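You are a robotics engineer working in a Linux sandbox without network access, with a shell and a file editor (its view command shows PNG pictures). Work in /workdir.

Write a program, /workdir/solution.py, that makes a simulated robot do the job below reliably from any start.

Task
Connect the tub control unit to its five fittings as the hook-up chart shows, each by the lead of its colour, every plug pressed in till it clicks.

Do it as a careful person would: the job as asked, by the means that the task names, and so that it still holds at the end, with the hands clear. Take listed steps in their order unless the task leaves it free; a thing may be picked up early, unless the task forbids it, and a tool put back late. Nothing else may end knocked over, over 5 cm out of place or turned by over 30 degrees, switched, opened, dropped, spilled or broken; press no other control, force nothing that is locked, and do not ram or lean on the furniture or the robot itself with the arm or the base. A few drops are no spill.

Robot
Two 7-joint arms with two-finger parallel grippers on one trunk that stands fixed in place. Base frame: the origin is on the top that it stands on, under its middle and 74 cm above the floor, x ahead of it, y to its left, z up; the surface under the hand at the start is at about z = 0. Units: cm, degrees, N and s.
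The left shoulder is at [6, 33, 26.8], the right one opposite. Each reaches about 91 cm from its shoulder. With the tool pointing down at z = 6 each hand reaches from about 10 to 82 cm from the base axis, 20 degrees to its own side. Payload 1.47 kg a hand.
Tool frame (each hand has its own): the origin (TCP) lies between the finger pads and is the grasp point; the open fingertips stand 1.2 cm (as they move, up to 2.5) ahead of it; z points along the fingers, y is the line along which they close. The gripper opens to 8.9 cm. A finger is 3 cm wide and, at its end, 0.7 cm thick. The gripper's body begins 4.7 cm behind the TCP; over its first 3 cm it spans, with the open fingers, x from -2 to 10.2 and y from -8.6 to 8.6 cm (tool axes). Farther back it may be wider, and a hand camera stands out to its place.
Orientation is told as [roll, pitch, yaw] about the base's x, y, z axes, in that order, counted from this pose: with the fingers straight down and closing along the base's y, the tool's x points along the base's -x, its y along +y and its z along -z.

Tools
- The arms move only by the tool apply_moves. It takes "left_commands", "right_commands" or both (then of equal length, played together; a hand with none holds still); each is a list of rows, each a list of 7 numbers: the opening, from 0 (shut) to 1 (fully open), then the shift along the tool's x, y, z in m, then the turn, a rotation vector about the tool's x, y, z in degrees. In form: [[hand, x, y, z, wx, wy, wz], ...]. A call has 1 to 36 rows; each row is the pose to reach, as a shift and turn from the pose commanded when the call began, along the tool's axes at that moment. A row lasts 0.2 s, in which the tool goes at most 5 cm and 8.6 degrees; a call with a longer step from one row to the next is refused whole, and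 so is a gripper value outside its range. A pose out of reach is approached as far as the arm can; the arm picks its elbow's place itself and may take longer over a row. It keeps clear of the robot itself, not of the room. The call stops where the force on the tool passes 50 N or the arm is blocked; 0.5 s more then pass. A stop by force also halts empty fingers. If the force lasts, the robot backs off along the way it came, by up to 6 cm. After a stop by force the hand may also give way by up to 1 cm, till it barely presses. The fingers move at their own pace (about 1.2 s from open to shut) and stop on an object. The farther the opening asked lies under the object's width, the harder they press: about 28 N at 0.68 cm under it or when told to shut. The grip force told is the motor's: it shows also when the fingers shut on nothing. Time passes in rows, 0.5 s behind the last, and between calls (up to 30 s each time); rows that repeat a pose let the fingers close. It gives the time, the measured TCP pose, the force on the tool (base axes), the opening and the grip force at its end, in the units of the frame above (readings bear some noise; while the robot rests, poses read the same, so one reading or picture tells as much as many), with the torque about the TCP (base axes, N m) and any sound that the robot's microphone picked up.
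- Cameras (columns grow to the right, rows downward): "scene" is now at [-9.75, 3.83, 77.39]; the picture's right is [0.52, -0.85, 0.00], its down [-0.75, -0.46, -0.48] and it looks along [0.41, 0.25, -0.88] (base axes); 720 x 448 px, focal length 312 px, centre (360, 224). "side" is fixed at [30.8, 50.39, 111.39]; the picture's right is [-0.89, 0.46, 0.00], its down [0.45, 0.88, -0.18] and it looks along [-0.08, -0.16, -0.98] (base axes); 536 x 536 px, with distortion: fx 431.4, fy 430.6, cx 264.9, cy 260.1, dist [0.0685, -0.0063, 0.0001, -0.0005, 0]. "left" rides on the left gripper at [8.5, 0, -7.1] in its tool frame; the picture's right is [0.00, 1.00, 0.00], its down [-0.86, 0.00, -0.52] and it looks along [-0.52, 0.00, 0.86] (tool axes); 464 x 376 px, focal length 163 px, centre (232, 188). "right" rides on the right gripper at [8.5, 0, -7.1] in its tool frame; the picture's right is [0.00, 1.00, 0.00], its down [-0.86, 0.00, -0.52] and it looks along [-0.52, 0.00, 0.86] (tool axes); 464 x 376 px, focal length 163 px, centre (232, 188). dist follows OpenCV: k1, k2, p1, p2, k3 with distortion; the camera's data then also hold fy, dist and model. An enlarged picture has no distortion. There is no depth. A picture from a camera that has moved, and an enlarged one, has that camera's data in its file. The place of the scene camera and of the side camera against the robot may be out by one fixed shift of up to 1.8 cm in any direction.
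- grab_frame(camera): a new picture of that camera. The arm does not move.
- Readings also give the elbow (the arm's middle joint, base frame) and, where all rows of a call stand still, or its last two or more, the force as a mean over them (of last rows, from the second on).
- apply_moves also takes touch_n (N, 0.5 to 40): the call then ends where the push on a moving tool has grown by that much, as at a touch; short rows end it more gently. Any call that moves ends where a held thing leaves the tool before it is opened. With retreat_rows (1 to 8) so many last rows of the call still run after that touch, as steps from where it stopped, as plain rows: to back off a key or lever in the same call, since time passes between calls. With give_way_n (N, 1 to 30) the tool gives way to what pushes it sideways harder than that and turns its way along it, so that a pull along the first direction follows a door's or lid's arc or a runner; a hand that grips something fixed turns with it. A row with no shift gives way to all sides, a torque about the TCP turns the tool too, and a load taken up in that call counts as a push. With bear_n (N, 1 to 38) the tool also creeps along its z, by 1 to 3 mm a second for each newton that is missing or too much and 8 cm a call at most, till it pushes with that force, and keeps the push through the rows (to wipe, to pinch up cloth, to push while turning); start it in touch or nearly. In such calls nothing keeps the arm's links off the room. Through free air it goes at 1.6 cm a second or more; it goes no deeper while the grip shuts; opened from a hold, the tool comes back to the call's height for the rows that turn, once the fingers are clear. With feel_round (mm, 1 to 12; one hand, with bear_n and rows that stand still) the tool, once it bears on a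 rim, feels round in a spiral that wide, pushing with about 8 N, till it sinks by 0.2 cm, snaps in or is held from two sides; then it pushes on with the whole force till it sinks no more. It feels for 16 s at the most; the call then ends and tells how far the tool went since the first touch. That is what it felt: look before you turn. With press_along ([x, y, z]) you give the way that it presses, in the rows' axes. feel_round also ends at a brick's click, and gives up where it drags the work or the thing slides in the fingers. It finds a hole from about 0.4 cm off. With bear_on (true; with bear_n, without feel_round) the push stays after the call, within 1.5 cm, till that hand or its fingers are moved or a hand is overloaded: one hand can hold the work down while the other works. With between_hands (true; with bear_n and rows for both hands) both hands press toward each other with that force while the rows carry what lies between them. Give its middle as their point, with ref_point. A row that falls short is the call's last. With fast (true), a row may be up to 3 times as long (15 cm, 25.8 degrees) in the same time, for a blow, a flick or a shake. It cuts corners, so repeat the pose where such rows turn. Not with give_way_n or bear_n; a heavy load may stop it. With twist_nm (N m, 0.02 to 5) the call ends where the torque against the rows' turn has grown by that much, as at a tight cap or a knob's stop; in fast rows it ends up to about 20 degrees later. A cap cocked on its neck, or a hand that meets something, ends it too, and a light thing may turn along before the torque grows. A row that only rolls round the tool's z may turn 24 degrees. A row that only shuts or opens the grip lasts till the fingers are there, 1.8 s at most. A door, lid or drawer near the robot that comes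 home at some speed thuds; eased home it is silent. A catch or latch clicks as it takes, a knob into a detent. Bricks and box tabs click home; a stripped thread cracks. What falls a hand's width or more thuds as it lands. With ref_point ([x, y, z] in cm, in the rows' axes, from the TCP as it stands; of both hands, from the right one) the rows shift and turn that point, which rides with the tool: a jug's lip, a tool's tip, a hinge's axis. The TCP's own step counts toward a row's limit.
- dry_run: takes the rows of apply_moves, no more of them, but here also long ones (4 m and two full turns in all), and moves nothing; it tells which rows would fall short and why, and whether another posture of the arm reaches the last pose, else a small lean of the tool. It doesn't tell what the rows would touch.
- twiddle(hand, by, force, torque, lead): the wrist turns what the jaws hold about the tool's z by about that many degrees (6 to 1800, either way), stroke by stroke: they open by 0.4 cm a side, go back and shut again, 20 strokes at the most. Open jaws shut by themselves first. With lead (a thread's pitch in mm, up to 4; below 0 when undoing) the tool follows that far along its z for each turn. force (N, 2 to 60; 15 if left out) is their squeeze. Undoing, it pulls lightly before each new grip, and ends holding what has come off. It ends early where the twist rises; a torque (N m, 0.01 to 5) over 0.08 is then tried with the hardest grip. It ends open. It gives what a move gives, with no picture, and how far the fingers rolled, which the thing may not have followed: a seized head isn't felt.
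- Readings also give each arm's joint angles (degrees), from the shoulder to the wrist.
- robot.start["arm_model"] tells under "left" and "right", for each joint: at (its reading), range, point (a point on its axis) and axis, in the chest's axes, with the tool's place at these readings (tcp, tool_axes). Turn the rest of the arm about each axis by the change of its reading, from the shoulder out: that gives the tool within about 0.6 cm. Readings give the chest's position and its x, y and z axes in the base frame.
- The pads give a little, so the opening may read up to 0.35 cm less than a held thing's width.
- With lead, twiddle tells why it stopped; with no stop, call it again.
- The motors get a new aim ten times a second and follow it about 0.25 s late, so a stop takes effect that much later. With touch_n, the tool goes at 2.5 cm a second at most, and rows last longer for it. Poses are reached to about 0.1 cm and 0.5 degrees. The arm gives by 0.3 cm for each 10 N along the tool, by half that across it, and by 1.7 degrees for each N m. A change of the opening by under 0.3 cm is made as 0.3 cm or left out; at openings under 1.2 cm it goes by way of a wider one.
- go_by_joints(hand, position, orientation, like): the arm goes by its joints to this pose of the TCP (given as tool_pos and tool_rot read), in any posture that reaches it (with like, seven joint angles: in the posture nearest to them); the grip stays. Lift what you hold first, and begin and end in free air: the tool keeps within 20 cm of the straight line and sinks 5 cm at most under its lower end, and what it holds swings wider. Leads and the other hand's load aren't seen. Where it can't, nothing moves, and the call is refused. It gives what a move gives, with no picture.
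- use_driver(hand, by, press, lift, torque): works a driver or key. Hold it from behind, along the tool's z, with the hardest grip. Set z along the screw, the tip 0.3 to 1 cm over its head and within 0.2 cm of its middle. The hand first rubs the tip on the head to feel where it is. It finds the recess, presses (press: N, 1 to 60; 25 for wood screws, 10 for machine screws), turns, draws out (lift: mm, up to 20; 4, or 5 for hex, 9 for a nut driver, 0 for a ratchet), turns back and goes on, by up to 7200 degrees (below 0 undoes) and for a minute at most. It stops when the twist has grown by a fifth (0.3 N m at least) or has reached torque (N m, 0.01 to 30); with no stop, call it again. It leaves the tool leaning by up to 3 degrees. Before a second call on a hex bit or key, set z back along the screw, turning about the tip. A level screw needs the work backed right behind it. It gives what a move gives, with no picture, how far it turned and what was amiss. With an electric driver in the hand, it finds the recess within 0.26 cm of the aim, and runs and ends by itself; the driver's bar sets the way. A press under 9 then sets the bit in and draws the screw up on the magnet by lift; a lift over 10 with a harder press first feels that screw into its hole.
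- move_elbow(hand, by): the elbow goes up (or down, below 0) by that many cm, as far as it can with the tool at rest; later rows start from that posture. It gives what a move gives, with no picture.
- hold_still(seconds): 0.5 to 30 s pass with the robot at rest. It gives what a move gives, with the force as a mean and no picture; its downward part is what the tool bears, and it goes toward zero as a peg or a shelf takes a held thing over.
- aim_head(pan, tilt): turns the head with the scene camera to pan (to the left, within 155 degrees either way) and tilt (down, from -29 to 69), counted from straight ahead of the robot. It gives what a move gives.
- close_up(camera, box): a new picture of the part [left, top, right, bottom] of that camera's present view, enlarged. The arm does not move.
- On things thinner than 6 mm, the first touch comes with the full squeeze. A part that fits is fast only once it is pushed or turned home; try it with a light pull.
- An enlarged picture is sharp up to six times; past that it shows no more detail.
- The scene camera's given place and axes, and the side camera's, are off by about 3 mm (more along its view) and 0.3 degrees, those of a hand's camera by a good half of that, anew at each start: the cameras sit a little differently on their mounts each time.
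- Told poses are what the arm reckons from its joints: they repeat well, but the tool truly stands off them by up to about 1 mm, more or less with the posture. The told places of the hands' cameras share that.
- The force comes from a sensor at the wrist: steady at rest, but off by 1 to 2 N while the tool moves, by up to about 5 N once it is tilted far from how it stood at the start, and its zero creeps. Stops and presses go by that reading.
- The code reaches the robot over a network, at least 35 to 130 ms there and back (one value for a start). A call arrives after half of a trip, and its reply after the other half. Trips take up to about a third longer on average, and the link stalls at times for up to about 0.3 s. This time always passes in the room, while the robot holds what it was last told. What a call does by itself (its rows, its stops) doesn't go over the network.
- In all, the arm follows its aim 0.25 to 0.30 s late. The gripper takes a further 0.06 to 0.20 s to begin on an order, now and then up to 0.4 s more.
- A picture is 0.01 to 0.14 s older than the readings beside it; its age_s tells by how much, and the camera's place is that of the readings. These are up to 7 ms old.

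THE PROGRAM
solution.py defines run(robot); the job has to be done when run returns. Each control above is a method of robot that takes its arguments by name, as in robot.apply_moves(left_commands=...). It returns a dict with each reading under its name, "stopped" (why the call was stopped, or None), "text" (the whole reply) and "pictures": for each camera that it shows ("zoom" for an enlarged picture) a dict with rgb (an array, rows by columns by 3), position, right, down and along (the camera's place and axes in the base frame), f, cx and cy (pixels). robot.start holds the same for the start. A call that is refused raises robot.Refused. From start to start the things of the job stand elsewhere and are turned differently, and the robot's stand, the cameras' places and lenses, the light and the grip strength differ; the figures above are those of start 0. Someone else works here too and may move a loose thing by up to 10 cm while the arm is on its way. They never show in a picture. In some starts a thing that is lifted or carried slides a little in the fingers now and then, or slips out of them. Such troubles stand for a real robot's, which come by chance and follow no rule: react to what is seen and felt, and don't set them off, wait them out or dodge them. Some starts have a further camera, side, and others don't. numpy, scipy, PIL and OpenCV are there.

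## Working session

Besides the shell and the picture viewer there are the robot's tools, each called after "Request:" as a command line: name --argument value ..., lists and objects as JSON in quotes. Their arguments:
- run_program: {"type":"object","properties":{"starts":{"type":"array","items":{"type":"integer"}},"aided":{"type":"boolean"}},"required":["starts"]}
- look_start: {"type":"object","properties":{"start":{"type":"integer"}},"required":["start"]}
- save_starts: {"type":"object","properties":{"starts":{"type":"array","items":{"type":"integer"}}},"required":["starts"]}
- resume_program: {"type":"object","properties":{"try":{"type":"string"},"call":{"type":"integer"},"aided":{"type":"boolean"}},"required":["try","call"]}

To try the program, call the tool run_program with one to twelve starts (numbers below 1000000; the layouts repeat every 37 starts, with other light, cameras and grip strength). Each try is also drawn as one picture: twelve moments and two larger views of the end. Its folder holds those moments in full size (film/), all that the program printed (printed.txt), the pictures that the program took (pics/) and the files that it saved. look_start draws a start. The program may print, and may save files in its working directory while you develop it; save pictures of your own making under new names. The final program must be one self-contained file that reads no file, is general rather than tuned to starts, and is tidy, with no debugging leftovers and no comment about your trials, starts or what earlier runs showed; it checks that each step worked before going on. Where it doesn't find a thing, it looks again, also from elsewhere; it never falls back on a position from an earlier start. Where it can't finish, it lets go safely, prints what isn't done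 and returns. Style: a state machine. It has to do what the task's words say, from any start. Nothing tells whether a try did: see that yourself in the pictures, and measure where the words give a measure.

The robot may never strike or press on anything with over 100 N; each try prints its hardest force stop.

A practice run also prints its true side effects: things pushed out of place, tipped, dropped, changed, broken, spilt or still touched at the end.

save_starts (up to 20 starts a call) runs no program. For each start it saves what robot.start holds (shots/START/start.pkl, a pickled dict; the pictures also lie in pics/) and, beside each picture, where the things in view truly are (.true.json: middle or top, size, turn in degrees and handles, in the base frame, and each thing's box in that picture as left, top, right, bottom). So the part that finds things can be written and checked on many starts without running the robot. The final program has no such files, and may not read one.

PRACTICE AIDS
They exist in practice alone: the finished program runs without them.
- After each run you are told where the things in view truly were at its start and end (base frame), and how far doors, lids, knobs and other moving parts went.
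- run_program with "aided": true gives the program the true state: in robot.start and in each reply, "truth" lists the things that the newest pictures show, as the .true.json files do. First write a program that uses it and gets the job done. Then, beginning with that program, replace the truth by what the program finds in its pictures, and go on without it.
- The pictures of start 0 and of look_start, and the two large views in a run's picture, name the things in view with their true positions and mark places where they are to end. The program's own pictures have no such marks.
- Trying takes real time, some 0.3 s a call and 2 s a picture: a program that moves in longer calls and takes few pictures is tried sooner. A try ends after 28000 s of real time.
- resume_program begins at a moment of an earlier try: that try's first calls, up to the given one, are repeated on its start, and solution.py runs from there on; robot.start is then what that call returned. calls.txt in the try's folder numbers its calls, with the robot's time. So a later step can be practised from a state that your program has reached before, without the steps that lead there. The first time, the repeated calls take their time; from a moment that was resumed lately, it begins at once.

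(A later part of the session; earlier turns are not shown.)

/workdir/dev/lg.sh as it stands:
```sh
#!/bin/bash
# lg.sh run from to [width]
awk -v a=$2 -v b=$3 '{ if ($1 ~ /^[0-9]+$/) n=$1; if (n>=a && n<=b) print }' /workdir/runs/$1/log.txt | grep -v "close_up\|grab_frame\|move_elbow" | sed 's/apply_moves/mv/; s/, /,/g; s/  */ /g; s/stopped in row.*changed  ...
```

Request:
run_program --starts '[2,3,5,6,9,11,16,18,34,35,29,36]' --aided true

```text
start 2: the program ran to its end; ended at 1109 s after 680 calls; force stops 0; side effects: none; picture: runs/030_start2/film.png
truly, at the start (base frame, cm): red lead middle [45.5, 74.7, 0.3]; red plug middle [39.7, 66.0, 0.7], turned 165.0 degrees; red plug middle [46.2, 64.3, 0.7], turned 165.0 degrees; blue lead middle [34.2, 68.3, 0.3]; blue plug middle [30.2, 58.4, 0.8], turned 177.0 degrees; blue plug middle [37.0, 58.0, 0.8], turned 177.0 degrees; yellow lead middle [15.8, 68.0, 0.3]; yellow plug middle [18.4, 57.8, 0.7], turned -147.0 degrees; yellow plug middle [24.1, 61.5, 0.7], turned -147.0 degrees; green lead middle [19.0, -8.5, 0.3]; green plug middle [20.8, 2.8, 0.8], turned -27.0 degrees; green plug middle [26.9, -0.3, 0.8], turned -27.0 degrees; orange lead middle [38.5, -13.1, 0.3]; orange plug middle [32.4, -3.4, 0.8], turned 15.0 degrees; orange plug middle [38.9, -1.6, 0.8], turned 15.0 degrees; hook-up chart middle [57.8, 30.8, 13.4], turned -103.0 degrees
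truly, at the end (base frame, cm): red lead middle [44.5, 30.0, 0.9]; red plug middle [40.5, 40.4, 0.8], turned -178.0 degrees; red plug middle [50.5, 39.0, 1.6], turned 169.0 degrees; blue lead middle [24.9, 42.3, 14.8]; blue plug middle [20.0, 38.8, 6.8], turned 0.0 degrees; blue plug middle [29.8, 37.8, 11.2], turned -180.0 degrees; yellow lead middle [22.4, 31.1, 12.7]; yellow plug middle [19.9, 25.6, 6.8], turned -21.0 degrees; yellow plug middle [29.7, 28.8, 11.4], turned -119.0 degrees; green lead middle [19.1, 22.5, 13.1]; green plug middle [30.1, 21.0, 10.6], turned 88.0 degrees; green plug middle [20.3, 30.0, 5.9], turned 4.0 degrees; orange lead middle [19.0, 14.7, 12.6]; orange plug middle [30.1, 13.3, 10.5], turned 49.0 degrees; orange plug middle [20.3, 21.2, 6.0], turned -21.0 degrees
Setback in "take": slipped (made)
Setback in "pick": no red plug was found within reach
Setback in "pick": no red plug was found within reach
Setback in "pick": no red plug was found within reach
Setback in "pick": no red plug was found within reach
Setback in "pick": no red plug was found within reach
Setback in "pick": no red plug was found within reach
Setback in "pick": no red plug was found within reach
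Setback in "pick": no red plug was found within reach
Setback in "pick": no red plug was found within reach
Not done: the red lead from port 2 to DRAIN.
seats 1 0.05, KEYPAD -0.10, 2 OUT, DRAIN OUT, 3 -0.04, LEVEL 0.08, 4 -0.06, LIGHT -0.03, 5 0.05, HEAT -0.01
END n 680 t 1108.8 seated [1, 'KEYPAD', 5, 'HEAT', 3, 'LEVEL', 4, 'LIGHT']

start 3: the program ran to its end; ended at 1243 s after 675 calls; force stops 0; side effects: none; picture: runs/030_start3/film.png
truly, at the start (base frame, cm): red lead middle [43.9, 65.0, 0.3]; red plug middle [44.2, 54.5, 0.7], turned -160.0 degrees; red plug middle [50.5, 56.8, 0.7], turned -160.0 degrees; blue lead middle [34.0, 65.9, 0.3]; blue plug middle [30.8, 55.9, 0.8], turned -179.0 degrees; blue plug middle [37.6, 55.9, 0.8], turned -179.0 degrees; yellow lead middle [14.1, 64.0, 0.3]; yellow plug middle [17.0, 53.9, 0.7], turned -145.0 degrees; yellow plug middle [22.6, 57.8, 0.7], turned -145.0 degrees; green lead middle [29.4, -12.2, 0.3]; green plug middle [22.3, -3.2, 0.8], turned 21.0 degrees; green plug middle [28.7, -0.8, 0.8], turned 21.0 degrees; orange lead middle [43.7, -6.1, 0.3]; orange plug middle [43.1, 5.3, 0.8], turned -14.0 degrees; orange plug middle [49.6, 3.6, 0.8], turned -14.0 degrees
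truly, at the end (base frame, cm): red lead middle [20.5, 41.6, 15.2]; red plug middle [29.7, 46.7, 11.4], turned 128.0 degrees; red plug middle [19.9, 34.5, 6.9], turned -42.0 degrees; blue lead middle [24.9, 41.9, 15.1]; blue plug middle [20.0, 38.8, 6.7], turned 0.0 degrees; blue plug middle [29.7, 37.8, 11.2], turned 180.0 degrees; yellow lead middle [19.5, 25.6, 16.7]; yellow plug middle [29.6, 28.7, 11.4], turned -95.0 degrees; yellow plug middle [19.9, 25.6, 6.9], turned -14.0 degrees; green lead middle [19.3, 22.1, 12.3]; green plug middle [30.1, 21.0, 10.5], turned 97.0 degrees; green plug middle [20.3, 30.0, 5.9], turned 0.0 degrees; orange lead middle [21.1, 15.8, 10.7]; orange plug middle [20.3, 21.2, 6.0], turned -45.0 degrees; orange plug middle [30.1, 13.3, 10.5], turned 48.0 degrees
Setback in "plug_fitting": slipped (made)
Setback in "plug_fitting": slipped (made)
All five leads are plugged in.
seats 1 -0.04, KEYPAD -0.06, 2 0.03, DRAIN -0.03, 3 -0.04, LEVEL -0.01, 4 0.03, LIGHT 0.01, 5 0.05, HEAT -0.01
END n 675 t 1242.5 seated [2, 'DRAIN', 1, 'KEYPAD', 5, 'HEAT', 3, 'LEVEL', 4, 'LIGHT']

start 5: the program ran to its end; ended at 1089 s after 614 calls; force stops 0; side effects: none; picture: runs/030_start5/film.png
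truly, at the start (base frame, cm): red lead middle [45.6, 69.7, 0.3]; red plug middle [41.6, 60.0, 0.7], turned 176.0 degrees; red plug middle [48.4, 59.6, 0.7], turned 176.0 degrees; blue lead middle [33.6, 71.6, 0.3]; blue plug middle [31.0, 61.3, 0.8], turned -176.0 degrees; blue plug middle [37.7, 61.9, 0.8], turned -176.0 degrees; yellow lead middle [17.8, 68.8, 0.3]; yellow plug middle [9.0, 63.0, 0.7], turned 142.0 degrees; yellow plug middle [14.4, 58.8, 0.7], turned 142.0 degrees; green lead middle [30.1, -10.5, 0.3]; green plug middle [20.8, -3.8, 0.8], turned 37.0 degrees; green plug middle [26.2, 0.3, 0.8], turned 37.0 degrees; orange lead middle [40.0, -11.1, 0.3]; orange plug middle [37.8, 0.1, 0.8], turned -6.0 degrees; orange plug middle [44.5, -0.6, 0.8], turned -6.0 degrees; hook-up chart middle [53.9, 32.8, 13.4], turned -91.0 degrees
truly, at the end (base frame, cm): red lead middle [24.9, 41.9, 11.0]; red plug middle [19.9, 34.4, 7.0], turned -47.0 degrees; red plug middle [29.7, 46.7, 11.4], turned -168.0 degrees; blue lead middle [19.7, 36.4, 15.7]; blue plug middle [29.8, 37.8, 11.3], turned -180.0 degrees; blue plug middle [19.9, 38.8, 6.8], turned -1.0 degrees; yellow lead middle [22.3, 31.2, 13.4]; yellow plug middle [19.9, 25.6, 6.9], turned -15.0 degrees; yellow plug middle [29.7, 28.7, 11.5], turned -121.0 degrees; green lead middle [21.7, 23.9, 11.2]; green plug middle [20.3, 30.0, 6.0], turned -22.0 degrees; green plug middle [30.1, 21.0, 10.5], turned 86.0 degrees; orange lead middle [21.4, 15.9, 10.4]; orange plug middle [20.3, 21.2, 5.9], turned -43.0 degrees; orange plug middle [30.1, 13.3, 10.5], turned 46.0 degrees
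Setback in "plug_port": slipped (made)
Setback in "take": a pose was out of reach
Setback in "plug_port": slipped (made)
All five leads are plugged in.
seats 1 0.09, KEYPAD -0.01, 2 0.12, DRAIN -0.03, 3 0.05, LEVEL -0.01, 4 0.03, LIGHT 0.06, 5 -0.04, HEAT -0.01
END n 614 t 1089.2 seated [2, 'DRAIN', 1, 'KEYPAD', 5, 'HEAT', 3, 'LEVEL', 4, 'LIGHT']

start 6: the program ran to its end; ended at 1114 s after 594 calls; force stops 0; side effects: none; picture: runs/030_start6/film.png
truly, at the start (base frame, cm): red lead middle [46.1, 72.5, 0.3]; red plug middle [40.9, 63.4, 0.7], turned 169.0 degrees; red plug middle [47.5, 62.1, 0.7], turned 169.0 degrees; blue lead middle [33.6, 66.0, 0.3]; blue plug middle [30.9, 55.8, 0.8], turned -176.0 degrees; blue plug middle [37.7, 56.2, 0.8], turned -176.0 degrees; yellow lead middle [21.3, 67.6, 0.3]; yellow plug middle [15.9, 58.6, 0.7], turned 168.0 degrees; yellow plug middle [22.6, 57.2, 0.7], turned 168.0 degrees; green lead middle [20.4, -9.3, 0.3]; green plug middle [11.0, -2.7, 0.8], turned 38.0 degrees; green plug middle [16.4, 1.4, 0.8], turned 38.0 degrees; orange lead middle [32.6, -12.0, 0.3]; orange plug middle [32.9, -0.6, 0.8], turned -19.0 degrees; orange plug middle [39.3, -2.8, 0.8], turned -19.0 degrees; hook-up chart middle [60.2, 28.8, 13.4], turned -108.0 degrees
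truly, at the end (base frame, cm): red lead middle [24.7, 42.1, 11.0]; red plug middle [19.9, 34.4, 6.8], turned -45.0 degrees; red plug middle [29.6, 46.8, 11.5], turned -167.0 degrees; blue lead middle [19.4, 35.5, 14.9]; blue plug middle [29.6, 37.8, 11.3], turned -180.0 degrees; blue plug middle [19.9, 38.8, 6.7], turned 0.0 degrees; yellow lead middle [19.5, 26.7, 16.7]; yellow plug middle [29.7, 28.7, 11.4], turned -110.0 degrees; yellow plug middle [19.9, 25.6, 6.9], turned -35.0 degrees; green lead middle [19.1, 22.4, 12.8]; green plug middle [30.1, 21.0, 10.6], turned 84.0 degrees; green plug middle [20.3, 30.0, 6.0], turned 1.0 degrees; orange lead middle [21.0, 15.8, 10.7]; orange plug middle [20.3, 21.2, 5.9], turned -43.0 degrees; orange plug middle [30.1, 13.3, 10.5], turned 45.0 degrees
Setback in "take": the plug does not sit right in the fingers
Setback in "take": slipped (made)
All five leads are plugged in.
seats 1 0.00, KEYPAD 0.07, 2 -0.06, DRAIN 0.10, 3 0.05, LEVEL 0.08, 4 0.03, LIGHT -0.03, 5 -0.04, HEAT -0.01
END n 594 t 1114.1 seated [2, 'DRAIN', 1, 'KEYPAD', 5, 'HEAT', 3, 'LEVEL', 4, 'LIGHT']

start 9: the program ran to its end; ended at 1337 s after 663 calls; force stops 0; side effects: none; picture: runs/030_start9/film.png
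truly, at the start (base frame, cm): red lead middle [50.3, 55.5, 0.3]; red plug middle [42.7, 48.4, 0.7], turned 152.0 degrees; red plug middle [48.7, 45.2, 0.7], turned 152.0 degrees; blue lead middle [33.8, 67.9, 0.4]; blue plug middle [30.4, 58.1, 0.8], turned -177.0 degrees; blue plug middle [37.5, 57.6, 0.8], turned -178.0 degrees; yellow lead middle [27.7, 65.1, 0.3]; yellow plug middle [19.7, 58.3, 0.7], turned 150.0 degrees; yellow plug middle [25.6, 54.9, 0.7], turned 149.0 degrees; green lead middle [14.2, -8.6, 0.3]; green plug middle [17.2, 2.5, 0.8], turned -32.0 degrees; green plug middle [22.9, -1.2, 0.8], turned -32.0 degrees; orange lead middle [34.6, -11.9, 0.3]; orange plug middle [31.9, -0.8, 0.8], turned -4.0 degrees; orange plug middle [38.7, -1.3, 0.8], turned -4.0 degrees; hook-up chart middle [55.9, 19.5, 13.4], turned -92.0 degrees
truly, at the end (base frame, cm): red lead middle [18.9, 42.5, 14.3]; red plug middle [29.6, 46.6, 11.4], turned -131.0 degrees; red plug middle [19.9, 34.5, 6.9], turned -47.0 degrees; blue lead middle [19.4, 35.4, 14.3]; blue plug middle [29.7, 37.8, 11.2], turned -179.0 degrees; blue plug middle [20.0, 38.8, 6.7], turned 0.0 degrees; yellow lead middle [22.7, 30.8, 15.0]; yellow plug middle [19.9, 25.6, 7.0], turned -19.0 degrees; yellow plug middle [29.7, 28.7, 11.5], turned -121.0 degrees; green lead middle [19.1, 22.4, 12.7]; green plug middle [30.1, 21.0, 10.5], turned 89.0 degrees; green plug middle [20.3, 30.0, 6.0], turned 3.0 degrees; orange lead middle [20.9, 15.5, 10.6]; orange plug middle [20.3, 21.2, 6.0], turned -43.0 degrees; orange plug middle [30.1, 13.3, 10.5], turned 73.0 degrees; hook-up chart middle [55.9, 19.5, 13.4], turned -92.0 degrees
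Setback in "inspect": the fingers did not get to the plug
Setback in "unplug": the fingers did not get to the plug
Setback in "unplug": the fingers did not get to the plug
Setback in "unplug": the fingers did not get to the plug
Setback in "unplug": the fingers did not get to the plug
Setback in "unplug": the fingers did not get to the plug
Setback in "unplug": the fingers did not get to the plug
Setback in "unplug": the fingers did not get to the plug
Setback in "unplug": the fingers did not get to the plug
Setback in "unplug": the fingers did not get to the plug
Not done: the orange lead from port 5 to HEAT.
seats 1 -0.04, KEYPAD -0.06, 2 0.03, DRAIN 0.01, 3 0.05, LEVEL -0.01, 4 0.12, LIGHT 0.06, 5 0.05, HEAT -0.01
END n 663 t 1336.7 seated [2, 'DRAIN', 1, 'KEYPAD', 5, 3, 'LEVEL', 4, 'LIGHT']

start 11: the program ran to its end; ended at 1550 s after 869 calls; force stops 0; side effects: none; picture: runs/030_start11/film.png
truly, at the start (base frame, cm): red lead middle [42.0, 64.2, 0.3]; red plug middle [39.1, 53.7, 0.7], turned -168.0 degrees; red plug middle [45.7, 55.1, 0.7], turned -168.0 degrees; blue lead middle [35.7, 71.0, 0.3]; blue plug middle [31.5, 61.3, 0.8], turned 175.0 degrees; blue plug middle [38.3, 60.7, 0.8], turned 175.0 degrees; yellow lead middle [17.5, 61.8, 0.3]; yellow plug middle [9.0, 55.6, 0.7], turned 145.0 degrees; yellow plug middle [14.6, 51.7, 0.7], turned 145.0 degrees; green lead middle [12.0, -6.9, 0.3]; green plug middle [12.0, 4.6, 0.8], turned -17.0 degrees; green plug middle [18.5, 2.6, 0.8], turned -17.0 degrees; orange lead middle [29.1, -7.1, 0.3]; orange plug middle [23.7, 2.9, 0.8], turned 11.0 degrees; orange plug middle [30.4, 4.2, 0.8], turned 11.0 degrees; hook-up chart middle [62.3, 21.8, 13.4], turned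 -99.0 degrees
truly, at the end (base frame, cm): red lead middle [19.8, 44.0, 12.0]; red plug middle [29.6, 46.7, 11.5], turned -140.0 degrees; red plug middle [19.8, 34.5, 6.9], turned -73.0 degrees; blue lead middle [22.1, 34.0, 10.7]; blue plug middle [29.7, 37.8, 11.2], turned -180.0 degrees; blue plug middle [20.0, 38.7, 6.8], turned 0.0 degrees; yellow lead middle [22.2, 31.3, 12.6]; yellow plug middle [19.9, 25.6, 6.8], turned -17.0 degrees; yellow plug middle [29.6, 28.8, 11.5], turned -121.0 degrees; green lead middle [28.8, -8.5, 1.0]; green plug middle [36.7, -13.7, 0.8], turned -77.0 degrees; green plug middle [30.1, -13.9, 1.4], turned 130.0 degrees; orange lead middle [21.1, 14.2, 10.0]; orange plug middle [30.1, 13.3, 10.5], turned 52.0 degrees; orange plug middle [20.3, 21.2, 6.0], turned -21.0 degrees
Setback in "plug_port": stopped in row 12 (right hand): the held thing left the tool; the commanded pose is now the measured one
Setback in "take": the plug was taken by its narrow way
Setback in "plug_fitting": made
Setback in "plug_fitting": made
Setback in "plug_fitting": made
Setback in "plug_fitting": made
Setback in "plug_fitting": made
Setback in "plug_port": the plug did not click
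Setback in "plug_port": the plug did not click
Setback in "plug_port": the plug did not click
Setback in "plug_port": the plug did not click
Setback in "plug_port": the plug did not click
Not done: the green lead from port 3 to LEVEL.
seats 1 0.05, KEYPAD -0.06, 2 0.08, DRAIN 0.10, 3 OUT, LEVEL OUT, 4 -0.06, LIGHT 0.10, 5 0.05, HEAT -0.01
END n 869 t 1550.0 seated [2, 'DRAIN', 1, 'KEYPAD', 5, 'HEAT', 4, 'LIGHT']

start 16: the program ran to its end; ended at 1417 s after 743 calls; force stops 0; side effects: none; picture: runs/030_start16/film.png
truly, at the start (base frame, cm): red lead middle [49.0, 60.1, 0.3]; red plug middle [41.3, 53.0, 0.7], turned 151.0 degrees; red plug middle [47.3, 49.7, 0.7], turned 151.0 degrees; blue lead middle [35.0, 73.6, 0.3]; blue plug middle [31.3, 63.7, 0.8], turned 179.0 degrees; blue plug middle [38.1, 63.4, 0.8], turned 178.0 degrees; yellow lead middle [29.7, 62.4, 0.3]; yellow plug middle [28.7, 55.1, 0.7], turned 162.0 degrees; yellow plug middle [35.1, 53.0, 0.7], turned 161.0 degrees; green lead middle [24.8, -13.9, 0.5]; green plug middle [19.9, -2.4, 0.7], turned 9.0 degrees; green plug middle [26.7, -3.8, 0.7], turned 12.0 degrees; orange lead middle [32.9, -14.0, 0.4]; orange plug middle [33.8, -3.4, 0.8], turned -26.0 degrees; orange plug middle [40.3, -4.5, 0.8], turned -23.0 degrees; hook-up chart middle [59.3, 22.1, 13.4], turned -81.0 degrees
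truly, at the end (base frame, cm): red lead middle [23.8, 41.0, 10.9]; red plug middle [19.9, 34.4, 6.9], turned -160.0 degrees; red plug middle [29.7, 46.7, 11.4], turned 153.0 degrees; blue lead middle [34.6, -11.0, 1.0]; blue plug middle [38.2, -2.6, 0.8], turned 144.0 degrees; blue plug middle [31.9, -2.1, 0.8], turned -146.0 degrees; yellow lead middle [22.5, 28.7, 10.9]; yellow plug middle [19.8, 25.6, 7.0], turned -25.0 degrees; yellow plug middle [29.7, 28.8, 11.5], turned -87.0 degrees; green lead middle [19.1, 22.8, 14.8]; green plug middle [30.1, 21.0, 10.6], turned 88.0 degrees; green plug middle [20.3, 30.0, 6.0], turned -48.0 degrees; orange lead middle [18.8, 15.8, 13.4]; orange plug middle [20.3, 21.2, 6.0], turned 132.0 degrees; orange plug middle [30.1, 13.3, 10.6], turned 174.0 degrees; hook-up chart middle [59.3, 22.1, 13.4], turned -81.0 degrees
Setback in "take": slipped (made)
Setback in "pick": the fingers met something on the way down
Setback in "pick": the fingers met something on the way down
Setback in "pick": the fingers did not close on the plug
Setback in "take": slipped (made)
Setback in "pick": there is no room round the plug
Setback in "pick": there is no room round the plug
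Setback in "pick": there is no room round the plug
Setback in "pick": there is no room round the plug
Setback in "pick": the plug is not where it was
Setback in "pick": there is no room round the plug
Setback in "pick": there is no room round the plug
Setback in "pick": there is no room round the plug
Setback in "pick": there is no room round the plug
Setback in "take": slipped (made)
Setback in "pick": the fingers met something on the way down
Setback in "pick": the fingers met something on the way down
Setback in "pick": the fingers did not close on the plug
Setback in "pick": the fingers met something on the way down
Setback in "pick": the fingers met something on the way down
Setback in "pick": the fingers met something on the way down
Setback in "pick": the plug is not where it was
Setback in "pick": the fingers met something on the way down
Setback in "pick": the fingers met something on the way down
Not done: the blue lead from port 1 to KEYPAD.
seats 1 OUT, KEYPAD OUT, 2 0.03, DRAIN -0.03, 3 0.05, LEVEL 0.08, 4 0.17, LIGHT 0.06, 5 0.05, HEAT 0.08
END n 743 t 1417.4 seated [2, 'DRAIN', 5, 'HEAT', 3, 'LEVEL', 4, 'LIGHT']

start 18: the program ran to its end; ended at 1960 s after 1002 calls; force stops 0; side effects: none; picture: runs/030_start18/film.png
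truly, at the start (base frame, cm): red lead middle [43.9, 74.3, 0.3]; red plug middle [39.9, 64.7, 0.7], turned 175.0 degrees; red plug middle [46.2, 64.1, 0.7], turned 175.0 degrees; blue lead middle [35.4, 66.6, 0.3]; blue plug middle [31.4, 56.7, 0.8], turned 177.0 degrees; blue plug middle [38.1, 56.4, 0.8], turned 177.0 degrees; yellow lead middle [18.0, 66.6, 0.3]; yellow plug middle [15.2, 56.4, 0.7], turned -176.0 degrees; yellow plug middle [22.0, 56.9, 0.7], turned -176.0 degrees; green lead middle [16.9, 1.2, 0.3]; green plug middle [9.1, 9.6, 0.8], turned 26.0 degrees; green plug middle [15.2, 12.6, 0.8], turned 26.0 degrees; orange lead middle [42.9, -4.1, 0.3]; orange plug middle [41.0, 7.1, 0.8], turned -7.0 degrees; orange plug middle [47.7, 6.3, 0.8], turned -7.0 degrees; hook-up chart middle [62.8, 25.5, 13.4], turned -96.0 degrees
truly, at the end (base frame, cm): red lead middle [19.1, 43.2, 14.0]; red plug middle [29.7, 46.7, 11.4], turned -135.0 degrees; red plug middle [19.9, 34.5, 7.0], turned -44.0 degrees; blue lead middle [25.8, 41.8, 11.8]; blue plug middle [20.0, 38.8, 6.7], turned 1.0 degrees; blue plug middle [29.7, 37.8, 11.2], turned 179.0 degrees; yellow lead middle [22.4, 31.1, 12.8]; yellow plug middle [19.9, 25.6, 6.9], turned -18.0 degrees; yellow plug middle [29.7, 28.7, 11.4], turned -118.0 degrees; green lead middle [19.2, 22.6, 12.4]; green plug middle [30.1, 21.0, 10.5], turned 60.0 degrees; green plug middle [20.3, 30.0, 6.0], turned 5.0 degrees; orange lead middle [32.6, -9.1, 1.5]; orange plug middle [26.3, -6.6, 0.8], turned -38.0 degrees; orange plug middle [36.7, -14.1, 0.8], turned -121.0 degrees
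Setback in "plug_port": stopped in row 12 (right hand): the held thing left the tool; the commanded pose is now the measured one
Setback in "take": the plug was taken by its narrow way
Setback in "plug_port": the plug did not click
Setback in "take": the plug hangs awkwardly
Setback in "plug_fitting": the plug did not click
Setback in "plug_fitting": the plug did not click
Setback in "take": the hanging plug was not seen
Setback in "pick": stopped in row 21 (right hand): the held thing left the tool; the commanded pose is now the measured one
Setback in "take": the hanging plug was not seen well enough
Setback in "take": the hanging plug was not seen well enough
Setback in "plug_port": the plug did not click
Setback in "take": the hanging plug was not seen well enough
Setback in "pick": a pose was out of reach
Not done: the orange lead from port 5 to HEAT.
seats 1 -0.04, KEYPAD -0.06, 2 0.12, DRAIN -0.03, 3 0.05, LEVEL -0.01, 4 0.03, LIGHT -0.03, 5 OUT, HEAT OUT
END n 1002 t 1960.0 seated [2, 'DRAIN', 1, 'KEYPAD', 3, 'LEVEL', 4, 'LIGHT']

start 34: the program ran to its end; ended at 980 s after 558 calls; force stops 0; side effects: none; picture: runs/030_start34/film.png
truly, at the start (base frame, cm): red lead middle [53.0, 60.8, 0.3]; red plug middle [54.3, 50.4, 0.7], turned -154.0 degrees; red plug middle [60.4, 53.4, 0.7], turned -154.0 degrees; blue lead middle [31.0, 64.3, 0.3]; blue plug middle [30.7, 53.7, 0.8], turned -163.0 degrees; blue plug middle [37.2, 55.7, 0.8], turned -163.0 degrees; yellow lead middle [19.4, 67.3, 0.3]; yellow plug middle [14.2, 58.2, 0.7], turned 170.0 degrees; yellow plug middle [20.9, 57.0, 0.7], turned 170.0 degrees; green lead middle [16.1, -11.9, 0.3]; green plug middle [15.2, -0.5, 0.8], turned -13.0 degrees; green plug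 middle [21.8, -2.0, 0.8], turned -13.0 degrees; orange lead middle [37.6, -8.5, 0.3]; orange plug middle [31.4, 1.1, 0.8], turned 16.0 degrees; orange plug middle [37.9, 2.9, 0.8], turned 16.0 degrees; hook-up chart middle [59.1, 16.7, 13.4], turned -109.0 degrees
truly, at the end (base frame, cm): red lead middle [19.8, 44.1, 12.6]; red plug middle [29.7, 46.7, 11.4], turned -136.0 degrees; red plug middle [19.9, 34.4, 6.9], turned -41.0 degrees; blue lead middle [21.0, 34.7, 12.7]; blue plug middle [29.8, 37.8, 11.3], turned -180.0 degrees; blue plug middle [20.0, 38.8, 6.8], turned 0.0 degrees; yellow lead middle [22.1, 31.2, 13.3]; yellow plug middle [19.9, 25.6, 6.8], turned -17.0 degrees; yellow plug middle [29.7, 28.8, 11.4], turned -121.0 degrees; green lead middle [19.0, 22.4, 13.0]; green plug middle [30.1, 21.0, 10.6], turned 84.0 degrees; green plug middle [20.3, 30.0, 5.9], turned 4.0 degrees; orange lead middle [19.2, 15.0, 12.0]; orange plug middle [30.1, 13.3, 10.5], turned 15.0 degrees; orange plug middle [20.3, 21.2, 6.0], turned -16.0 degrees; hook-up chart middle [59.1, 16.7, 13.4], turned -109.0 degrees
Setback in "plug_port": a pose was out of reach
All five leads are plugged in.
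seats 1 0.05, KEYPAD -0.01, 2 0.03, DRAIN -0.03, 3 -0.04, LEVEL 0.08, 4 -0.06, LIGHT -0.03, 5 0.05, HEAT -0.01
END n 558 t 980.0 seated [2, 'DRAIN', 1, 'KEYPAD', 5, 'HEAT', 3, 'LEVEL', 4, 'LIGHT']

start 35: the program ran to its end; ended at 1321 s after 709 calls; force stops 0; side effects: none; picture: runs/030_start35/film.png
truly, at the start (base frame, cm): red lead middle [46.0, 73.1, 0.3]; red plug middle [42.7, 63.1, 0.7], turned -180.0 degrees; red plug middle [49.4, 63.2, 0.7], turned -180.0 degrees; blue lead middle [31.4, 70.3, 0.3]; blue plug middle [30.3, 59.7, 0.8], turned -167.0 degrees; blue plug middle [37.0, 61.2, 0.8], turned -167.0 degrees; yellow lead middle [10.0, 61.8, 0.3]; yellow plug middle [10.7, 51.3, 0.7], turned -157.0 degrees; yellow plug middle [16.9, 53.9, 0.7], turned -157.0 degrees; green lead middle [12.6, -6.3, 0.3]; green plug middle [12.5, 5.2, 0.8], turned -17.0 degrees; green plug middle [19.0, 3.2, 0.8], turned -17.0 degrees; orange lead middle [27.4, -6.2, 0.3]; orange plug middle [27.9, 5.2, 0.8], turned -20.0 degrees; orange plug middle [34.3, 2.9, 0.8], turned -20.0 degrees; hook-up chart middle [53.4, 32.8, 13.4], turned -92.0 degrees
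truly, at the end (base frame, cm): red lead middle [24.3, 42.0, 10.3]; red plug middle [19.8, 34.4, 6.8], turned -46.0 degrees; red plug middle [29.6, 46.7, 11.5], turned -167.0 degrees; blue lead middle [37.8, -13.1, 2.4]; blue plug middle [35.3, -4.7, 0.9], turned 48.0 degrees; blue plug middle [31.6, -20.4, 0.9], turned 37.0 degrees; yellow lead middle [26.7, 27.3, 12.1]; yellow plug middle [19.9, 25.6, 7.0], turned -15.0 degrees; yellow plug middle [29.7, 28.8, 11.4], turned 178.0 degrees; green lead middle [20.9, 23.0, 12.8]; green plug middle [20.3, 30.0, 5.9], turned -21.0 degrees; green plug middle [30.1, 21.0, 10.6], turned 85.0 degrees; orange lead middle [19.2, 15.1, 11.9]; orange plug middle [30.1, 13.3, 10.5], turned 10.0 degrees; orange plug middle [20.3, 21.2, 5.9], turned -12.0 degrees
Setback in "plug_fitting": slipped (made)
Setback in "take": the plug hangs awkwardly
Setback in "take": the plug was taken by its narrow way
Setback in "take": the plug hangs awkwardly
Setback in "take": the plug was taken by its narrow way
Setback in "take": a pose was out of reach
Setback in "take": a pose was out of reach
Setback in "take": a pose was out of reach
Setback in "take": a pose was out of reach
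Setback in "take": a pose was out of reach
Setback in "plug_port": a pose was out of reach
Setback in "plug_fitting": slipped (made)
Not done: the blue lead from port 1 to KEYPAD.
seats 1 OUT, KEYPAD OUT, 2 -0.01, DRAIN 0.10, 3 -0.04, LEVEL 0.08, 4 0.12, LIGHT -0.03, 5 -0.04, HEAT -0.01
END n 709 t 1321.1 seated [2, 'DRAIN', 5, 'HEAT', 3, 'LEVEL', 4, 'LIGHT']

start 29: the program ran to its end; ended at 1033 s after 559 calls; force stops 0; side effects: none; picture: runs/030_start29/film.png
truly, at the start (base frame, cm): red lead middle [51.6, 64.1, 0.3]; red plug middle [43.5, 57.6, 0.7], turned 148.0 degrees; red plug middle [49.2, 53.9, 0.7], turned 148.0 degrees; blue lead middle [35.1, 67.9, 0.3]; blue plug middle [31.3, 58.1, 0.8], turned 178.0 degrees; blue plug middle [38.0, 57.8, 0.8], turned 178.0 degrees; yellow lead middle [14.5, 64.1, 0.3]; yellow plug middle [9.7, 54.8, 0.7], turned 172.0 degrees; yellow plug middle [16.4, 53.8, 0.7], turned 171.0 degrees; green lead middle [21.8, -10.9, 0.3]; green plug middle [13.8, -2.7, 0.8], turned 27.0 degrees; green plug middle [19.8, 0.4, 0.8], turned 27.0 degrees; orange lead middle [33.9, -13.6, 0.3]; orange plug middle [33.2, -2.2, 0.8], turned -14.0 degrees; orange plug middle [39.8, -3.8, 0.8], turned -14.0 degrees; hook-up chart middle [57.4, 18.7, 13.4], turned -77.0 degrees
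truly, at the end (base frame, cm): red lead middle [24.9, 41.7, 11.0]; red plug middle [19.9, 34.4, 6.9], turned -47.0 degrees; red plug middle [29.7, 46.7, 11.4], turned -169.0 degrees; blue lead middle [25.0, 42.2, 14.7]; blue plug middle [20.0, 38.8, 6.7], turned 0.0 degrees; blue plug middle [29.8, 37.8, 11.3], turned -179.0 degrees; yellow lead middle [22.4, 31.0, 13.0]; yellow plug middle [19.9, 25.6, 6.9], turned -20.0 degrees; yellow plug middle [29.7, 28.7, 11.5], turned -123.0 degrees; green lead middle [20.8, 23.1, 12.6]; green plug middle [20.3, 30.0, 6.0], turned -19.0 degrees; green plug middle [30.1, 21.0, 10.5], turned 86.0 degrees; orange lead middle [21.3, 16.0, 10.3]; orange plug middle [20.3, 21.2, 5.9], turned -41.0 degrees; orange plug middle [30.1, 13.3, 10.5], turned 45.0 degrees; hook-up chart middle [57.4, 18.7, 13.4], turned -77.0 degrees
All five leads are plugged in.
seats 1 -0.04, KEYPAD -0.01, 2 0.03, DRAIN -0.03, 3 0.05, LEVEL -0.01, 4 0.03, LIGHT 0.06, 5 -0.04, HEAT -0.01
END n 559 t 1032.8 seated [2, 'DRAIN', 1, 'KEYPAD', 5, 'HEAT', 3, 'LEVEL', 4, 'LIGHT']

start 36: the program ran to its end; ended at 1005 s after 554 calls; force stops 0; side effects: none; picture: runs/030_start36/film.png
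truly, at the start (base frame, cm): red lead middle [40.2, 71.2, 0.3]; red plug middle [34.6, 62.2, 0.8], turned 168.0 degrees; red plug middle [41.8, 60.8, 0.7], turned 169.0 degrees; blue lead middle [32.3, 63.9, 0.3]; blue plug middle [30.4, 53.4, 0.8], turned -171.0 degrees; blue plug middle [37.2, 54.4, 0.8], turned -172.0 degrees; yellow lead middle [21.6, 70.4, 0.3]; yellow plug middle [21.5, 59.9, 0.7], turned -162.0 degrees; yellow plug middle [27.9, 62.0, 0.7], turned -162.0 degrees; green lead middle [16.9, -10.5, 0.3]; green plug middle [18.8, 0.8, 0.8], turned -27.0 degrees; green plug middle [24.8, -2.3, 0.8], turned -27.0 degrees; orange lead middle [42.6, -6.6, 0.3]; orange plug middle [35.5, 2.4, 0.8], turned 21.0 degrees; orange plug middle [41.9, 4.8, 0.8], turned 21.0 degrees; hook-up chart middle [63.3, 22.1, 13.4], turned -96.0 degrees
truly, at the end (base frame, cm): red lead middle [19.4, 43.7, 12.4]; red plug middle [29.7, 46.6, 11.4], turned -136.0 degrees; red plug middle [19.8, 34.4, 7.0], turned -43.0 degrees; blue lead middle [21.6, 34.6, 10.7]; blue plug middle [29.7, 37.8, 11.2], turned -180.0 degrees; blue plug middle [20.0, 38.8, 6.8], turned 0.0 degrees; yellow lead middle [19.6, 25.9, 16.7]; yellow plug middle [29.7, 28.8, 11.4], turned -92.0 degrees; yellow plug middle [19.9, 25.6, 6.9], turned -21.0 degrees; green lead middle [19.0, 22.4, 13.0]; green plug middle [30.1, 21.0, 10.5], turned 90.0 degrees; green plug middle [20.3, 30.0, 6.0], turned 0.0 degrees; orange lead middle [19.2, 14.9, 12.0]; orange plug middle [30.1, 13.3, 10.5], turned 20.0 degrees; orange plug middle [20.3, 21.2, 5.9], turned -21.0 degrees
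All five leads are plugged in.
seats 1 0.05, KEYPAD -0.06, 2 0.17, DRAIN -0.03, 3 0.05, LEVEL -0.01, 4 0.03, LIGHT -0.03, 5 -0.04, HEAT -0.01
END n 554 t 1004.6 seated [2, 'DRAIN', 1, 'KEYPAD', 5, 'HEAT', 3, 'LEVEL', 4, 'LIGHT']
```

```bash
cd /workdir; for s in 11 18; do n=$(grep "held thing left" runs/030_start$s/log.txt | head -1 | cut -d' ' -f1); dev/lg.sh 030_start$s $((n-4)) $((n+1)) 260 | grep -v "# fit.*d \[.*-0\.9\|# fit.* 0\.9[0-9]\] "; echo; done; n=$(grep "held thing left" runs/030_start18/log.txt | tail -1 | cut -d' ' -f1); dev/lg.sh 030_start18 $((n-4)) $((n+1)) 240
```

```text
180 mv t311.5 | l n6 p[42.65,-10.11,18.15] F[0.2,-0.0,-0.4] w5.00 q[-6,27,47,109,34,52,57] 
181 mv t313.3 | l n6 p[39.86,-13.12,18.47] F[0.1,0.2,0.2] w5.00 q[-3,26,48,111,36,48,60] 
182 mv t315.1 | l n2 p[39.86,-13.14,18.55] F[0.0,0.3,-0.0] w1.48 q[-3,26,48,111,36,48,60] 
 # [183 t315 r1140] plug_port blue
184 mv t318.2 | l n12 p[34.58,5.25,29.31] F[-0.8,0.9,0.1] w1.51 q[-16,8,46,103,22,100,45] | r n12 p[36.39,-14.53,29.35] F[0.4,-1.2,0.7] w0.00 q[3,-14,4,126,36,90,55] stopped in row 12 (right hand): the held thing left the tool; the commanded pose is now the me
 # SETBACK stopped in row 12 (right hand): the held thing left the tool; the commanded pose is now the measured one
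 # [184 t318 r1157] recover blue
185 mv t319.8 | r n2 p[36.38,-14.52,29.34] F[0.4,-1.8,1.1] w3.49 q[3,-14,4,126,36,90,55] 
 # [185 t320 r1166] take blue

186 mv t341.2 | l n9 p[44.13,-11.01,18.5] F[-0.1,-0.4,-0.5] w5.02 q[4,34,36,94,32,66,38] 
187 mv t343.0 | l n6 p[40.49,-12.52,18.73] F[0.0,-0.2,-0.2] w5.02 q[5,30,38,101,35,62,37] 
188 mv t344.7 | l n2 p[40.5,-12.52,18.72] F[0.1,-0.2,-0.3] w1.52 q[5,30,38,101,35,62,37] 
 # [189 t345 r1328] plug_port blue
190 mv t348.2 | l n12 p[34.59,5.17,29.44] F[-0.1,0.2,-0.3] w1.52 q[-4,7,34,102,24,101,44] | r n12 p[36.35,-14.53,29.37] F[-0.1,0.1,-0.7] w0.00 q[2,-14,6,126,36,90,55] stopped in row 12 (right hand): the held thing left the tool; the commanded pose is now the m
 # SETBACK stopped in row 12 (right hand): the held thing left the tool; the commanded pose is now the measured one
 # [190 t348 r1344] recover blue
191 mv t349.8 | r n2 p[36.35,-14.52,29.36] F[-0.0,0.0,-0.5] w3.50 q[2,-14,6,126,36,90,55] 
 # [191 t350 r1351] take blue

 # [0 t0 r0] survey 
1 mv t3.4 | l n14 p[32.01,62.03,35.98] F[-0.0,0.1,0.2] w8.89 q[-27,-18,-18,112,-5,85,47] | r n14 p[30.02,18.02,35.03] F[-0.1,-0.0,-0.1] w8.89 q[52,19,17,73,-6,89,-112] 
```

```bash
cd /workdir; for s in 34 5; do n=$(grep -B12 "SETBACK a pose was out" runs/030_start$s/log.txt | grep -E "^[0-9]+ " | tail -1 | cut -d' ' -f1); dev/lg.sh 030_start$s $((n-3)) $((n+1)) 330 | grep -v "# fit"; echo; done
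```

```text
294 mv t510.8 | r n2 p[37.23,-6.21,16.45] F[0.4,-0.6,0.2] w1.47 q[15,21,18,103,12,91,50] 
 # [295 t511 r1855] plug_port orange
296 mv t512.8 | l n12 p[40.19,-2.86,40.98] F[0.1,0.4,0.1] w1.47 q[42,4,10,83,-10,91,75] | r n12 p[37.04,-7.9,18.99] F[0.3,-0.5,0.2] w1.47 q[8,13,20,110,17,88,51] left: row 2 (row 2: the arm would meet the other arm; short by 1.0 cm and 3.0 degrees)
297 hold_still t513.8 
 # SETBACK a pose was out of reach
 # [297 t514 r1862] recover orange
 # [297 t514 r1862] plug_port orange
298 mv t516.4 | l n10 p[34.53,5.19,29.4] F[0.0,0.5,-0.5] w1.47 q[28,6,0,102,26,102,41] | r n10 p[36.22,-14.42,29.43] F[0.3,-0.4,0.1] w1.47 q[-2,-15,9,126,37,90,54] 

201 mv t341.9 | l n2 p[31.97,62.05,36.02] F[0.2,-0.3,0.4] w8.83 q[-47,-17,-1,113,0,84,42] 
202 mv t347.4 | r n25 p[33.99,15.08,50.96] F[0.2,0.1,0.1] w1.68 q[42,26,24,39,-1,107,109] 
203 mv t349.4 | r n27 p[34.22,12.7,51.74] F[0.2,0.3,0.1] w1.68 q[51,32,20,23,-11,119,102] right: row 7 (row 7: the arm is stretched; short by 1.0 cm and 4.0 degrees)
204 hold_still t350.4 
 # SETBACK a pose was out of reach
 # [204 t350 r1344] recover blue
 # [204 t350 r1344] take blue
205 mv t355.2 | r n21 p[43.63,-17.8,46.1] F[0.4,0.1,0.0] w1.68 q[24,-17,6,99,-14,90,64] 
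```

```bash
cd /workdir; n=$(grep -A3 "FAULT: pull" runs/030_start9/log.txt | grep -E "^[0-9]+ " | head -1 | cut -d' ' -f1); dev/lg.sh 030_start9 $((n-12)) $((n+32)) 190 | grep -v "# fit"
```

```text
347 mv t627.9 | r n3 p[28.7,12.89,14.05] F[-2.8,-1.2,4.6] w1.48 q[48,4,16,137,53,16,63] 
348 mv t629.1 | r n3 p[28.78,12.91,13.89] F[-5.0,-2.8,8.4] w1.48 q[48,4,16,137,53,16,62] 
349 mv t630.3 | r n3 p[28.81,12.9,13.85] F[-5.7,-3.8,10.8] w1.48 q[48,4,16,137,53,16,62] 
350 mv t631.5 | r n3 p[28.88,12.87,13.71] F[-5.4,-2.9,10.7] w1.48 q[47,5,16,137,54,16,61] 
351 mv t632.7 | r n3 p[28.97,12.86,13.47] F[-5.1,-0.5,9.1] w1.48 q[47,5,16,137,55,16,60] 
352 mv t633.9 | r n3 p[29.06,12.84,13.27] F[-4.3,-1.3,9.7] w1.48 q[47,5,16,137,56,16,59] 
353 mv t635.1 | r n3 p[29.13,12.83,13.15] F[-4.4,0.2,10.4] w1.48 q[47,6,16,137,56,15,58] 
354 mv t636.4 | r n3 p[29.19,12.86,12.99] F[-4.4,-1.3,10.7] w1.48 q[47,6,16,137,56,15,58] heard: snap
355 mv t637.6 | r n3 p[29.19,12.86,12.98] F[-1.9,2.3,4.9] w1.48 q[47,6,17,137,56,15,58] 
356 mv t639.4 | r n2 p[29.19,12.85,12.98] F[0.1,-0.2,1.2] w2.77 q[47,6,17,137,57,15,58] 
357 mv t647.9 | r n16 p[30.01,8.99,29.66] F[0.5,-0.2,0.8] w2.77 q[38,-12,10,126,39,55,81] 
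358 mv t650.9 | r n12 p[36.04,7.99,37.0] F[0.4,-0.1,0.3] w2.77 q[40,7,15,86,-2,88,65] 
 # FAULT: pull port
359 go_by_joints t653.4 | r n0 p[38.0,-34.96,36.0] F[0.7,0.0,0.0] w2.77 q[-3,-30,0,123,0,87,16] 
360 mv t656.2 | r n2 p[37.99,-34.94,35.98] F[0.2,-0.2,0.1] w8.89 q[-3,-30,0,123,0,87,17] 
361 go_by_joints t658.8 | l n0 p[31.95,62.07,35.94] F[-0.3,0.6,-0.6] w8.89 q[-47,-17,-1,112,0,84,42] 
362 mv t663.2 | l n19 p[34.61,19.39,29.35] F[-0.1,0.6,-0.1] w2.81 q[-14,-3,25,112,18,108,25] 
364 mv t668.8 | l n16 p[21.73,18.57,13.46] F[0.8,0.5,-1.5] w2.81 q[2,-36,45,156,16,73,4] 
365 mv t671.6 | l n9 p[20.57,20.1,9.93] F[1.7,1.4,-1.0] w2.81 q[4,-35,46,162,18,66,3] TOUCH
366 mv t673.2 | l n2 p[20.59,20.08,9.94] F[1.0,1.2,-0.6] w1.48 q[4,-35,46,162,18,66,4] 
 # [366 t673 r2260] recover orange
367 mv t674.6 | l n2 p[20.6,20.08,9.94] F[0.7,0.9,-1.1] w3.47 q[4,-35,46,162,18,66,3] 
368 mv t683.7 | l n16 p[21.19,18.73,29.97] F[0.7,0.6,-1.3] w3.47 q[4,-44,32,135,9,102,0] 
 # [368 t684 r2276] unplug orange
369 go_by_joints t686.3 | l n0 p[32.12,61.85,36.04] F[0.0,0.7,-0.6] w3.47 q[-47,-17,-1,112,0,85,42] 
370 mv t688.9 | l n2 p[32.0,62.05,36.04] F[-0.0,0.7,-0.4] w8.89 q[-47,-17,-1,112,0,85,42] 
371 mv t693.3 | l n19 p[34.55,19.39,29.11] F[-0.2,0.6,-0.2] w2.77 q[-14,-3,25,112,18,107,25] 
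373 mv t698.1 | l n16 p[21.65,18.69,13.46] F[0.8,0.6,-1.6] w2.77 q[3,-36,44,156,16,73,3] 
374 mv t700.9 | l n9 p[20.5,20.09,9.89] F[1.2,1.5,0.1] w2.77 q[4,-35,46,162,19,66,3] TOUCH
375 mv t702.5 | l n2 p[20.51,20.08,9.91] F[0.6,1.4,-0.0] w1.48 q[4,-35,46,162,18,66,4] 
 # SETBACK the fingers did not get to the plug
 # [375 t702 r2305] recover orange
376 mv t703.9 | l n2 p[20.47,20.17,9.95] F[1.7,1.0,-0.6] w3.47 q[4,-35,46,162,18,66,3] 
377 mv t713.0 | l n16 p[21.26,18.67,29.96] F[0.8,0.7,-1.2] w3.47 q[4,-43,32,134,9,103,0] 
 # [377 t713 r2327] unplug orange
378 go_by_joints t714.9 | l n0 p[31.9,62.13,36.03] F[0.2,0.7,-0.2] w3.47 q[-47,-17,-2,112,0,84,42] 
379 mv t716.7 | l n2 p[31.96,62.0,36.0] F[-0.2,0.7,-0.4] w8.89 q[-47,-17,-1,113,0,84,42] 
380 mv t721.1 | l n19 p[34.45,19.42,29.36] F[-0.1,0.7,0.1] w2.77 q[-14,-3,25,112,18,108,25] 
382 mv t725.8 | l n16 p[21.63,18.6,13.45] F[0.7,0.7,-1.4] w2.77 q[4,-36,44,156,16,73,4] 
383 mv t728.7 | l n9 p[20.33,20.34,9.66] F[1.8,2.0,1.1] w2.77 q[5,-36,45,164,19,66,3] TOUCH
384 mv t730.1 | l n2 p[20.29,20.32,9.69] F[1.9,3.5,0.9] w1.48 q[5,-36,46,163,19,66,4] 
 # SETBACK the fingers did not get to the plug
 # [384 t730 r2347] recover orange
385 mv t732.0 | l n2 p[20.29,20.33,9.69] F[1.1,1.1,-1.2] w3.47 q[5,-36,46,163,19,66,4] 
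386 mv t741.2 | l n17 p[21.14,18.95,29.91] F[0.8,0.9,-1.5] w3.47 q[4,-44,31,135,9,102,-1] 
 # [386 t741 r2358] unplug orange
387 go_by_joints t743.8 | l n0 p[32.12,61.9,35.95] F[0.1,0.5,-0.3] w3.47 q[-46,-17,-1,113,0,84,42] 
388 mv t746.4 | l n2 p[32.04,61.97,36.03] F[-0.0,0.6,-0.3] w8.89 q[-46,-17,-1,112,0,84,42] 
389 mv t750.8 | l n19 p[34.55,19.44,29.4] F[-0.3,0.6,-0.1] w2.81 q[-16,-4,27,112,18,108,25] 
391 mv t755.5 | l n16 p[21.59,18.67,13.46] F[0.9,0.8,-1.6] w2.81 q[4,-36,44,156,16,73,3] 
```

```bash
cd /workdir; for s in 11 16 18 35; do echo == $s; grep -E "# \[|SETBACK|FAULT" runs/030_start$s/log.txt | grep -v recover | sed 's/   # //; s/ t[0-9]* r[0-9]*\]/]/; s/SETBACK \(the \)\?/!/; s/ \(red\|blue\|green\|orange\|yellow\)$//' | cut -c1-34 | tr '\n' ';' ; echo; done
```

```text
== 11
[0] survey ;[20] read_chart ;[23] pick;[35] take;[53] let_hang;[58] take;[74] plug_port;[98] plug_fitting;[119] inspect;[122] pick;[134] take;[152] let_hang;[157] take;[183] plug_port;!stopped in row 12 (right hand): t;[185] take;!plug was taken by its narrow way;[204] take;[222] plug_port;[248] plug_fitting;[277] inspect;[280] pick;[293] take;[311] let_hang;[316] take;[331] plug_port;[360] plug_fitting;[384] inspect;[387] pick;[400] take;[417] let_hang;[422] take;[437] plug_port;[465] plug_fitting;!made;[467] plug_fitting;!made;[468] plug_fitting;!made;[469] plug_fitting;!made;[470] plug_fitting;!made;[474] unplug;[485] take;[507] plug_port;!plug did not click;[537] let_hang;[545] take;[560] plug_port;!plug did not click;[591] let_hang;[598] take;[613] plug_port;!plug did not click;[646] let_hang;[653] take;[668] plug_port;!plug did not click;[702] let_hang;[709] take;[724] plug_port;!plug did not click;[756] give_up;[767] pick;[780] take;[798] let_hang;[803] take;[819] plug_port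;[844] plug_fitting;[864] inspect;[867] finish ;
== 16
[0] survey ;[20] read_chart ;[23] pick;[35] take;FAULT: slip left;!slipped (made);[42] pick;!fingers met something on the way ;[55] pick;!fingers met something on the way ;[68] pick;!fingers did not close on the plug;[82] pick;[96] take;[113] let_hang;[119] take;[134] plug_port;[160] plug_fitting;[182] inspect;[185] pick;[197] take;FAULT: slip left;!slipped (made);[204] pick;!there is no room round the plug;[215] pick;!there is no room round the plug;[226] pick;!there is no room round the plug;[236] pick;!there is no room round the plug;[247] pick;!plug is not where it was;[257] pick;!there is no room round the plug;[268] pick;!there is no room round the plug;[278] pick;!there is no room round the plug;[289] pick;!there is no room round the plug;[299] give_up;[299] pick;[312] take;FAULT: slip right;!slipped (made);[318] pick;!fingers met something on the way ;[331] pick;!fingers met something on the way ;[343] pick;!fingers did not close on the plug;[357] pick;!fingers met something on the way ;[370] pick;!fingers met something on the way ;[382] pick;!fingers met something on the way ;[394] pick;!plug is not where it was;[404] pick;[418] take;[435] let_hang;[441] take;[456] plug_port;[484] plug_fitting;[507] inspect;[510] pick;!fingers met something on the way ;[522] pick;!fingers met something on the way ;[534] pick;[547] take;[564] let_hang;[570] take;[585] plug_port;[614] plug_fitting;[638] inspect;[641] pick;[653] take;[672] let_hang;[677] take;[693] plug_port;[717] plug_fitting;[738] inspect;[741] finish ;
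== 18
[0] survey ;[20] read_chart ;[23] pick;[35] take;[53] let_hang;[58] take;[74] plug_port;FAULT: off 2;[98] plug_fitting;FAULT: off DRAIN;[125] inspect;[128] pick;[140] take;[158] let_hang;[163] take;[189] plug_port;!stopped in row 12 (right hand): t;[191] take;!plug was taken by its narrow way;[220] take;[238] plug_port;FAULT: off 1;[263] plug_fitting;FAULT: off KEYPAD;[293] inspect;[296] pick;[309] take;[326] let_hang;[331] take;[346] plug_port;FAULT: off 5;!plug did not click;[387] let_hang;[394] take;!plug hangs awkwardly;[404] take;[425] plug_port;[453] plug_fitting;FAULT: off HEAT;!plug did not click;[499] unplug;[509] let_hang;[516] take;[531] plug_port;[561] plug_fitting;!plug did not click;[605] unplug;[615] let_hang;[622] take;!hanging plug was not seen;[629] pick;!stopped in row 21 (right hand): t;[643] take;!hanging plug was not seen well en;[655] take;!hanging plug was not seen well en;[667] take;[688] let_hang;[695] take;[711] plug_port;!plug did not click;[749] let_hang;[756] take;!hanging plug was not seen well en;[771] give_up;[776] pick;!a pose was out of reach;[784] pick;[798] take;[816] let_hang;[821] take;[836] plug_port;FAULT: off 3;[864] plug_fitting;FAULT: off LEVEL;[890] inspect;[893] pick;[905] take;[923] let_hang;[928] take;[944] plug_port;[970] plug_fitting;[997] inspect;[1000] finish ;
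== 35
[0] survey ;[20] read_chart ;[23] pick;[35] take;[53] let_hang;[58] take;[74] plug_port;[100] plug_fitting;[113] inspect;[116] pick;[128] take;[151] let_hang;[156] take;[182] plug_port;[208] plug_fitting;FAULT: slip right;!slipped (made);[215] unplug;[226] take;!plug hangs awkwardly;[244] take;!plug was taken by its narrow way;[262] take;!plug hangs awkwardly;[276] take;!plug was taken by its narrow way;[300] pick;[314] take;[331] let_hang;[337] take;!a pose was out of reach;[339] take;!a pose was out of reach;[341] take;!a pose was out of reach;[343] take;!a pose was out of reach;[345] take;!a pose was out of reach;[347] give_up;[349] pick;[363] take;[380] let_hang;[385] take;[400] plug_port;!a pose was out of reach;[402] plug_port;[429] plug_fitting;[451] inspect;[454] pick;[467] take;[484] let_hang;[489] take;[504] plug_port;[532] plug_fitting;[554] inspect;[557] pick;[569] take;[587] let_hang;[592] take;[608] plug_port;FAULT: slip right;[638] unplug;[649] take;[666] plug_port;[691] plug_fitting;[704] inspect;[707] finish ;
```

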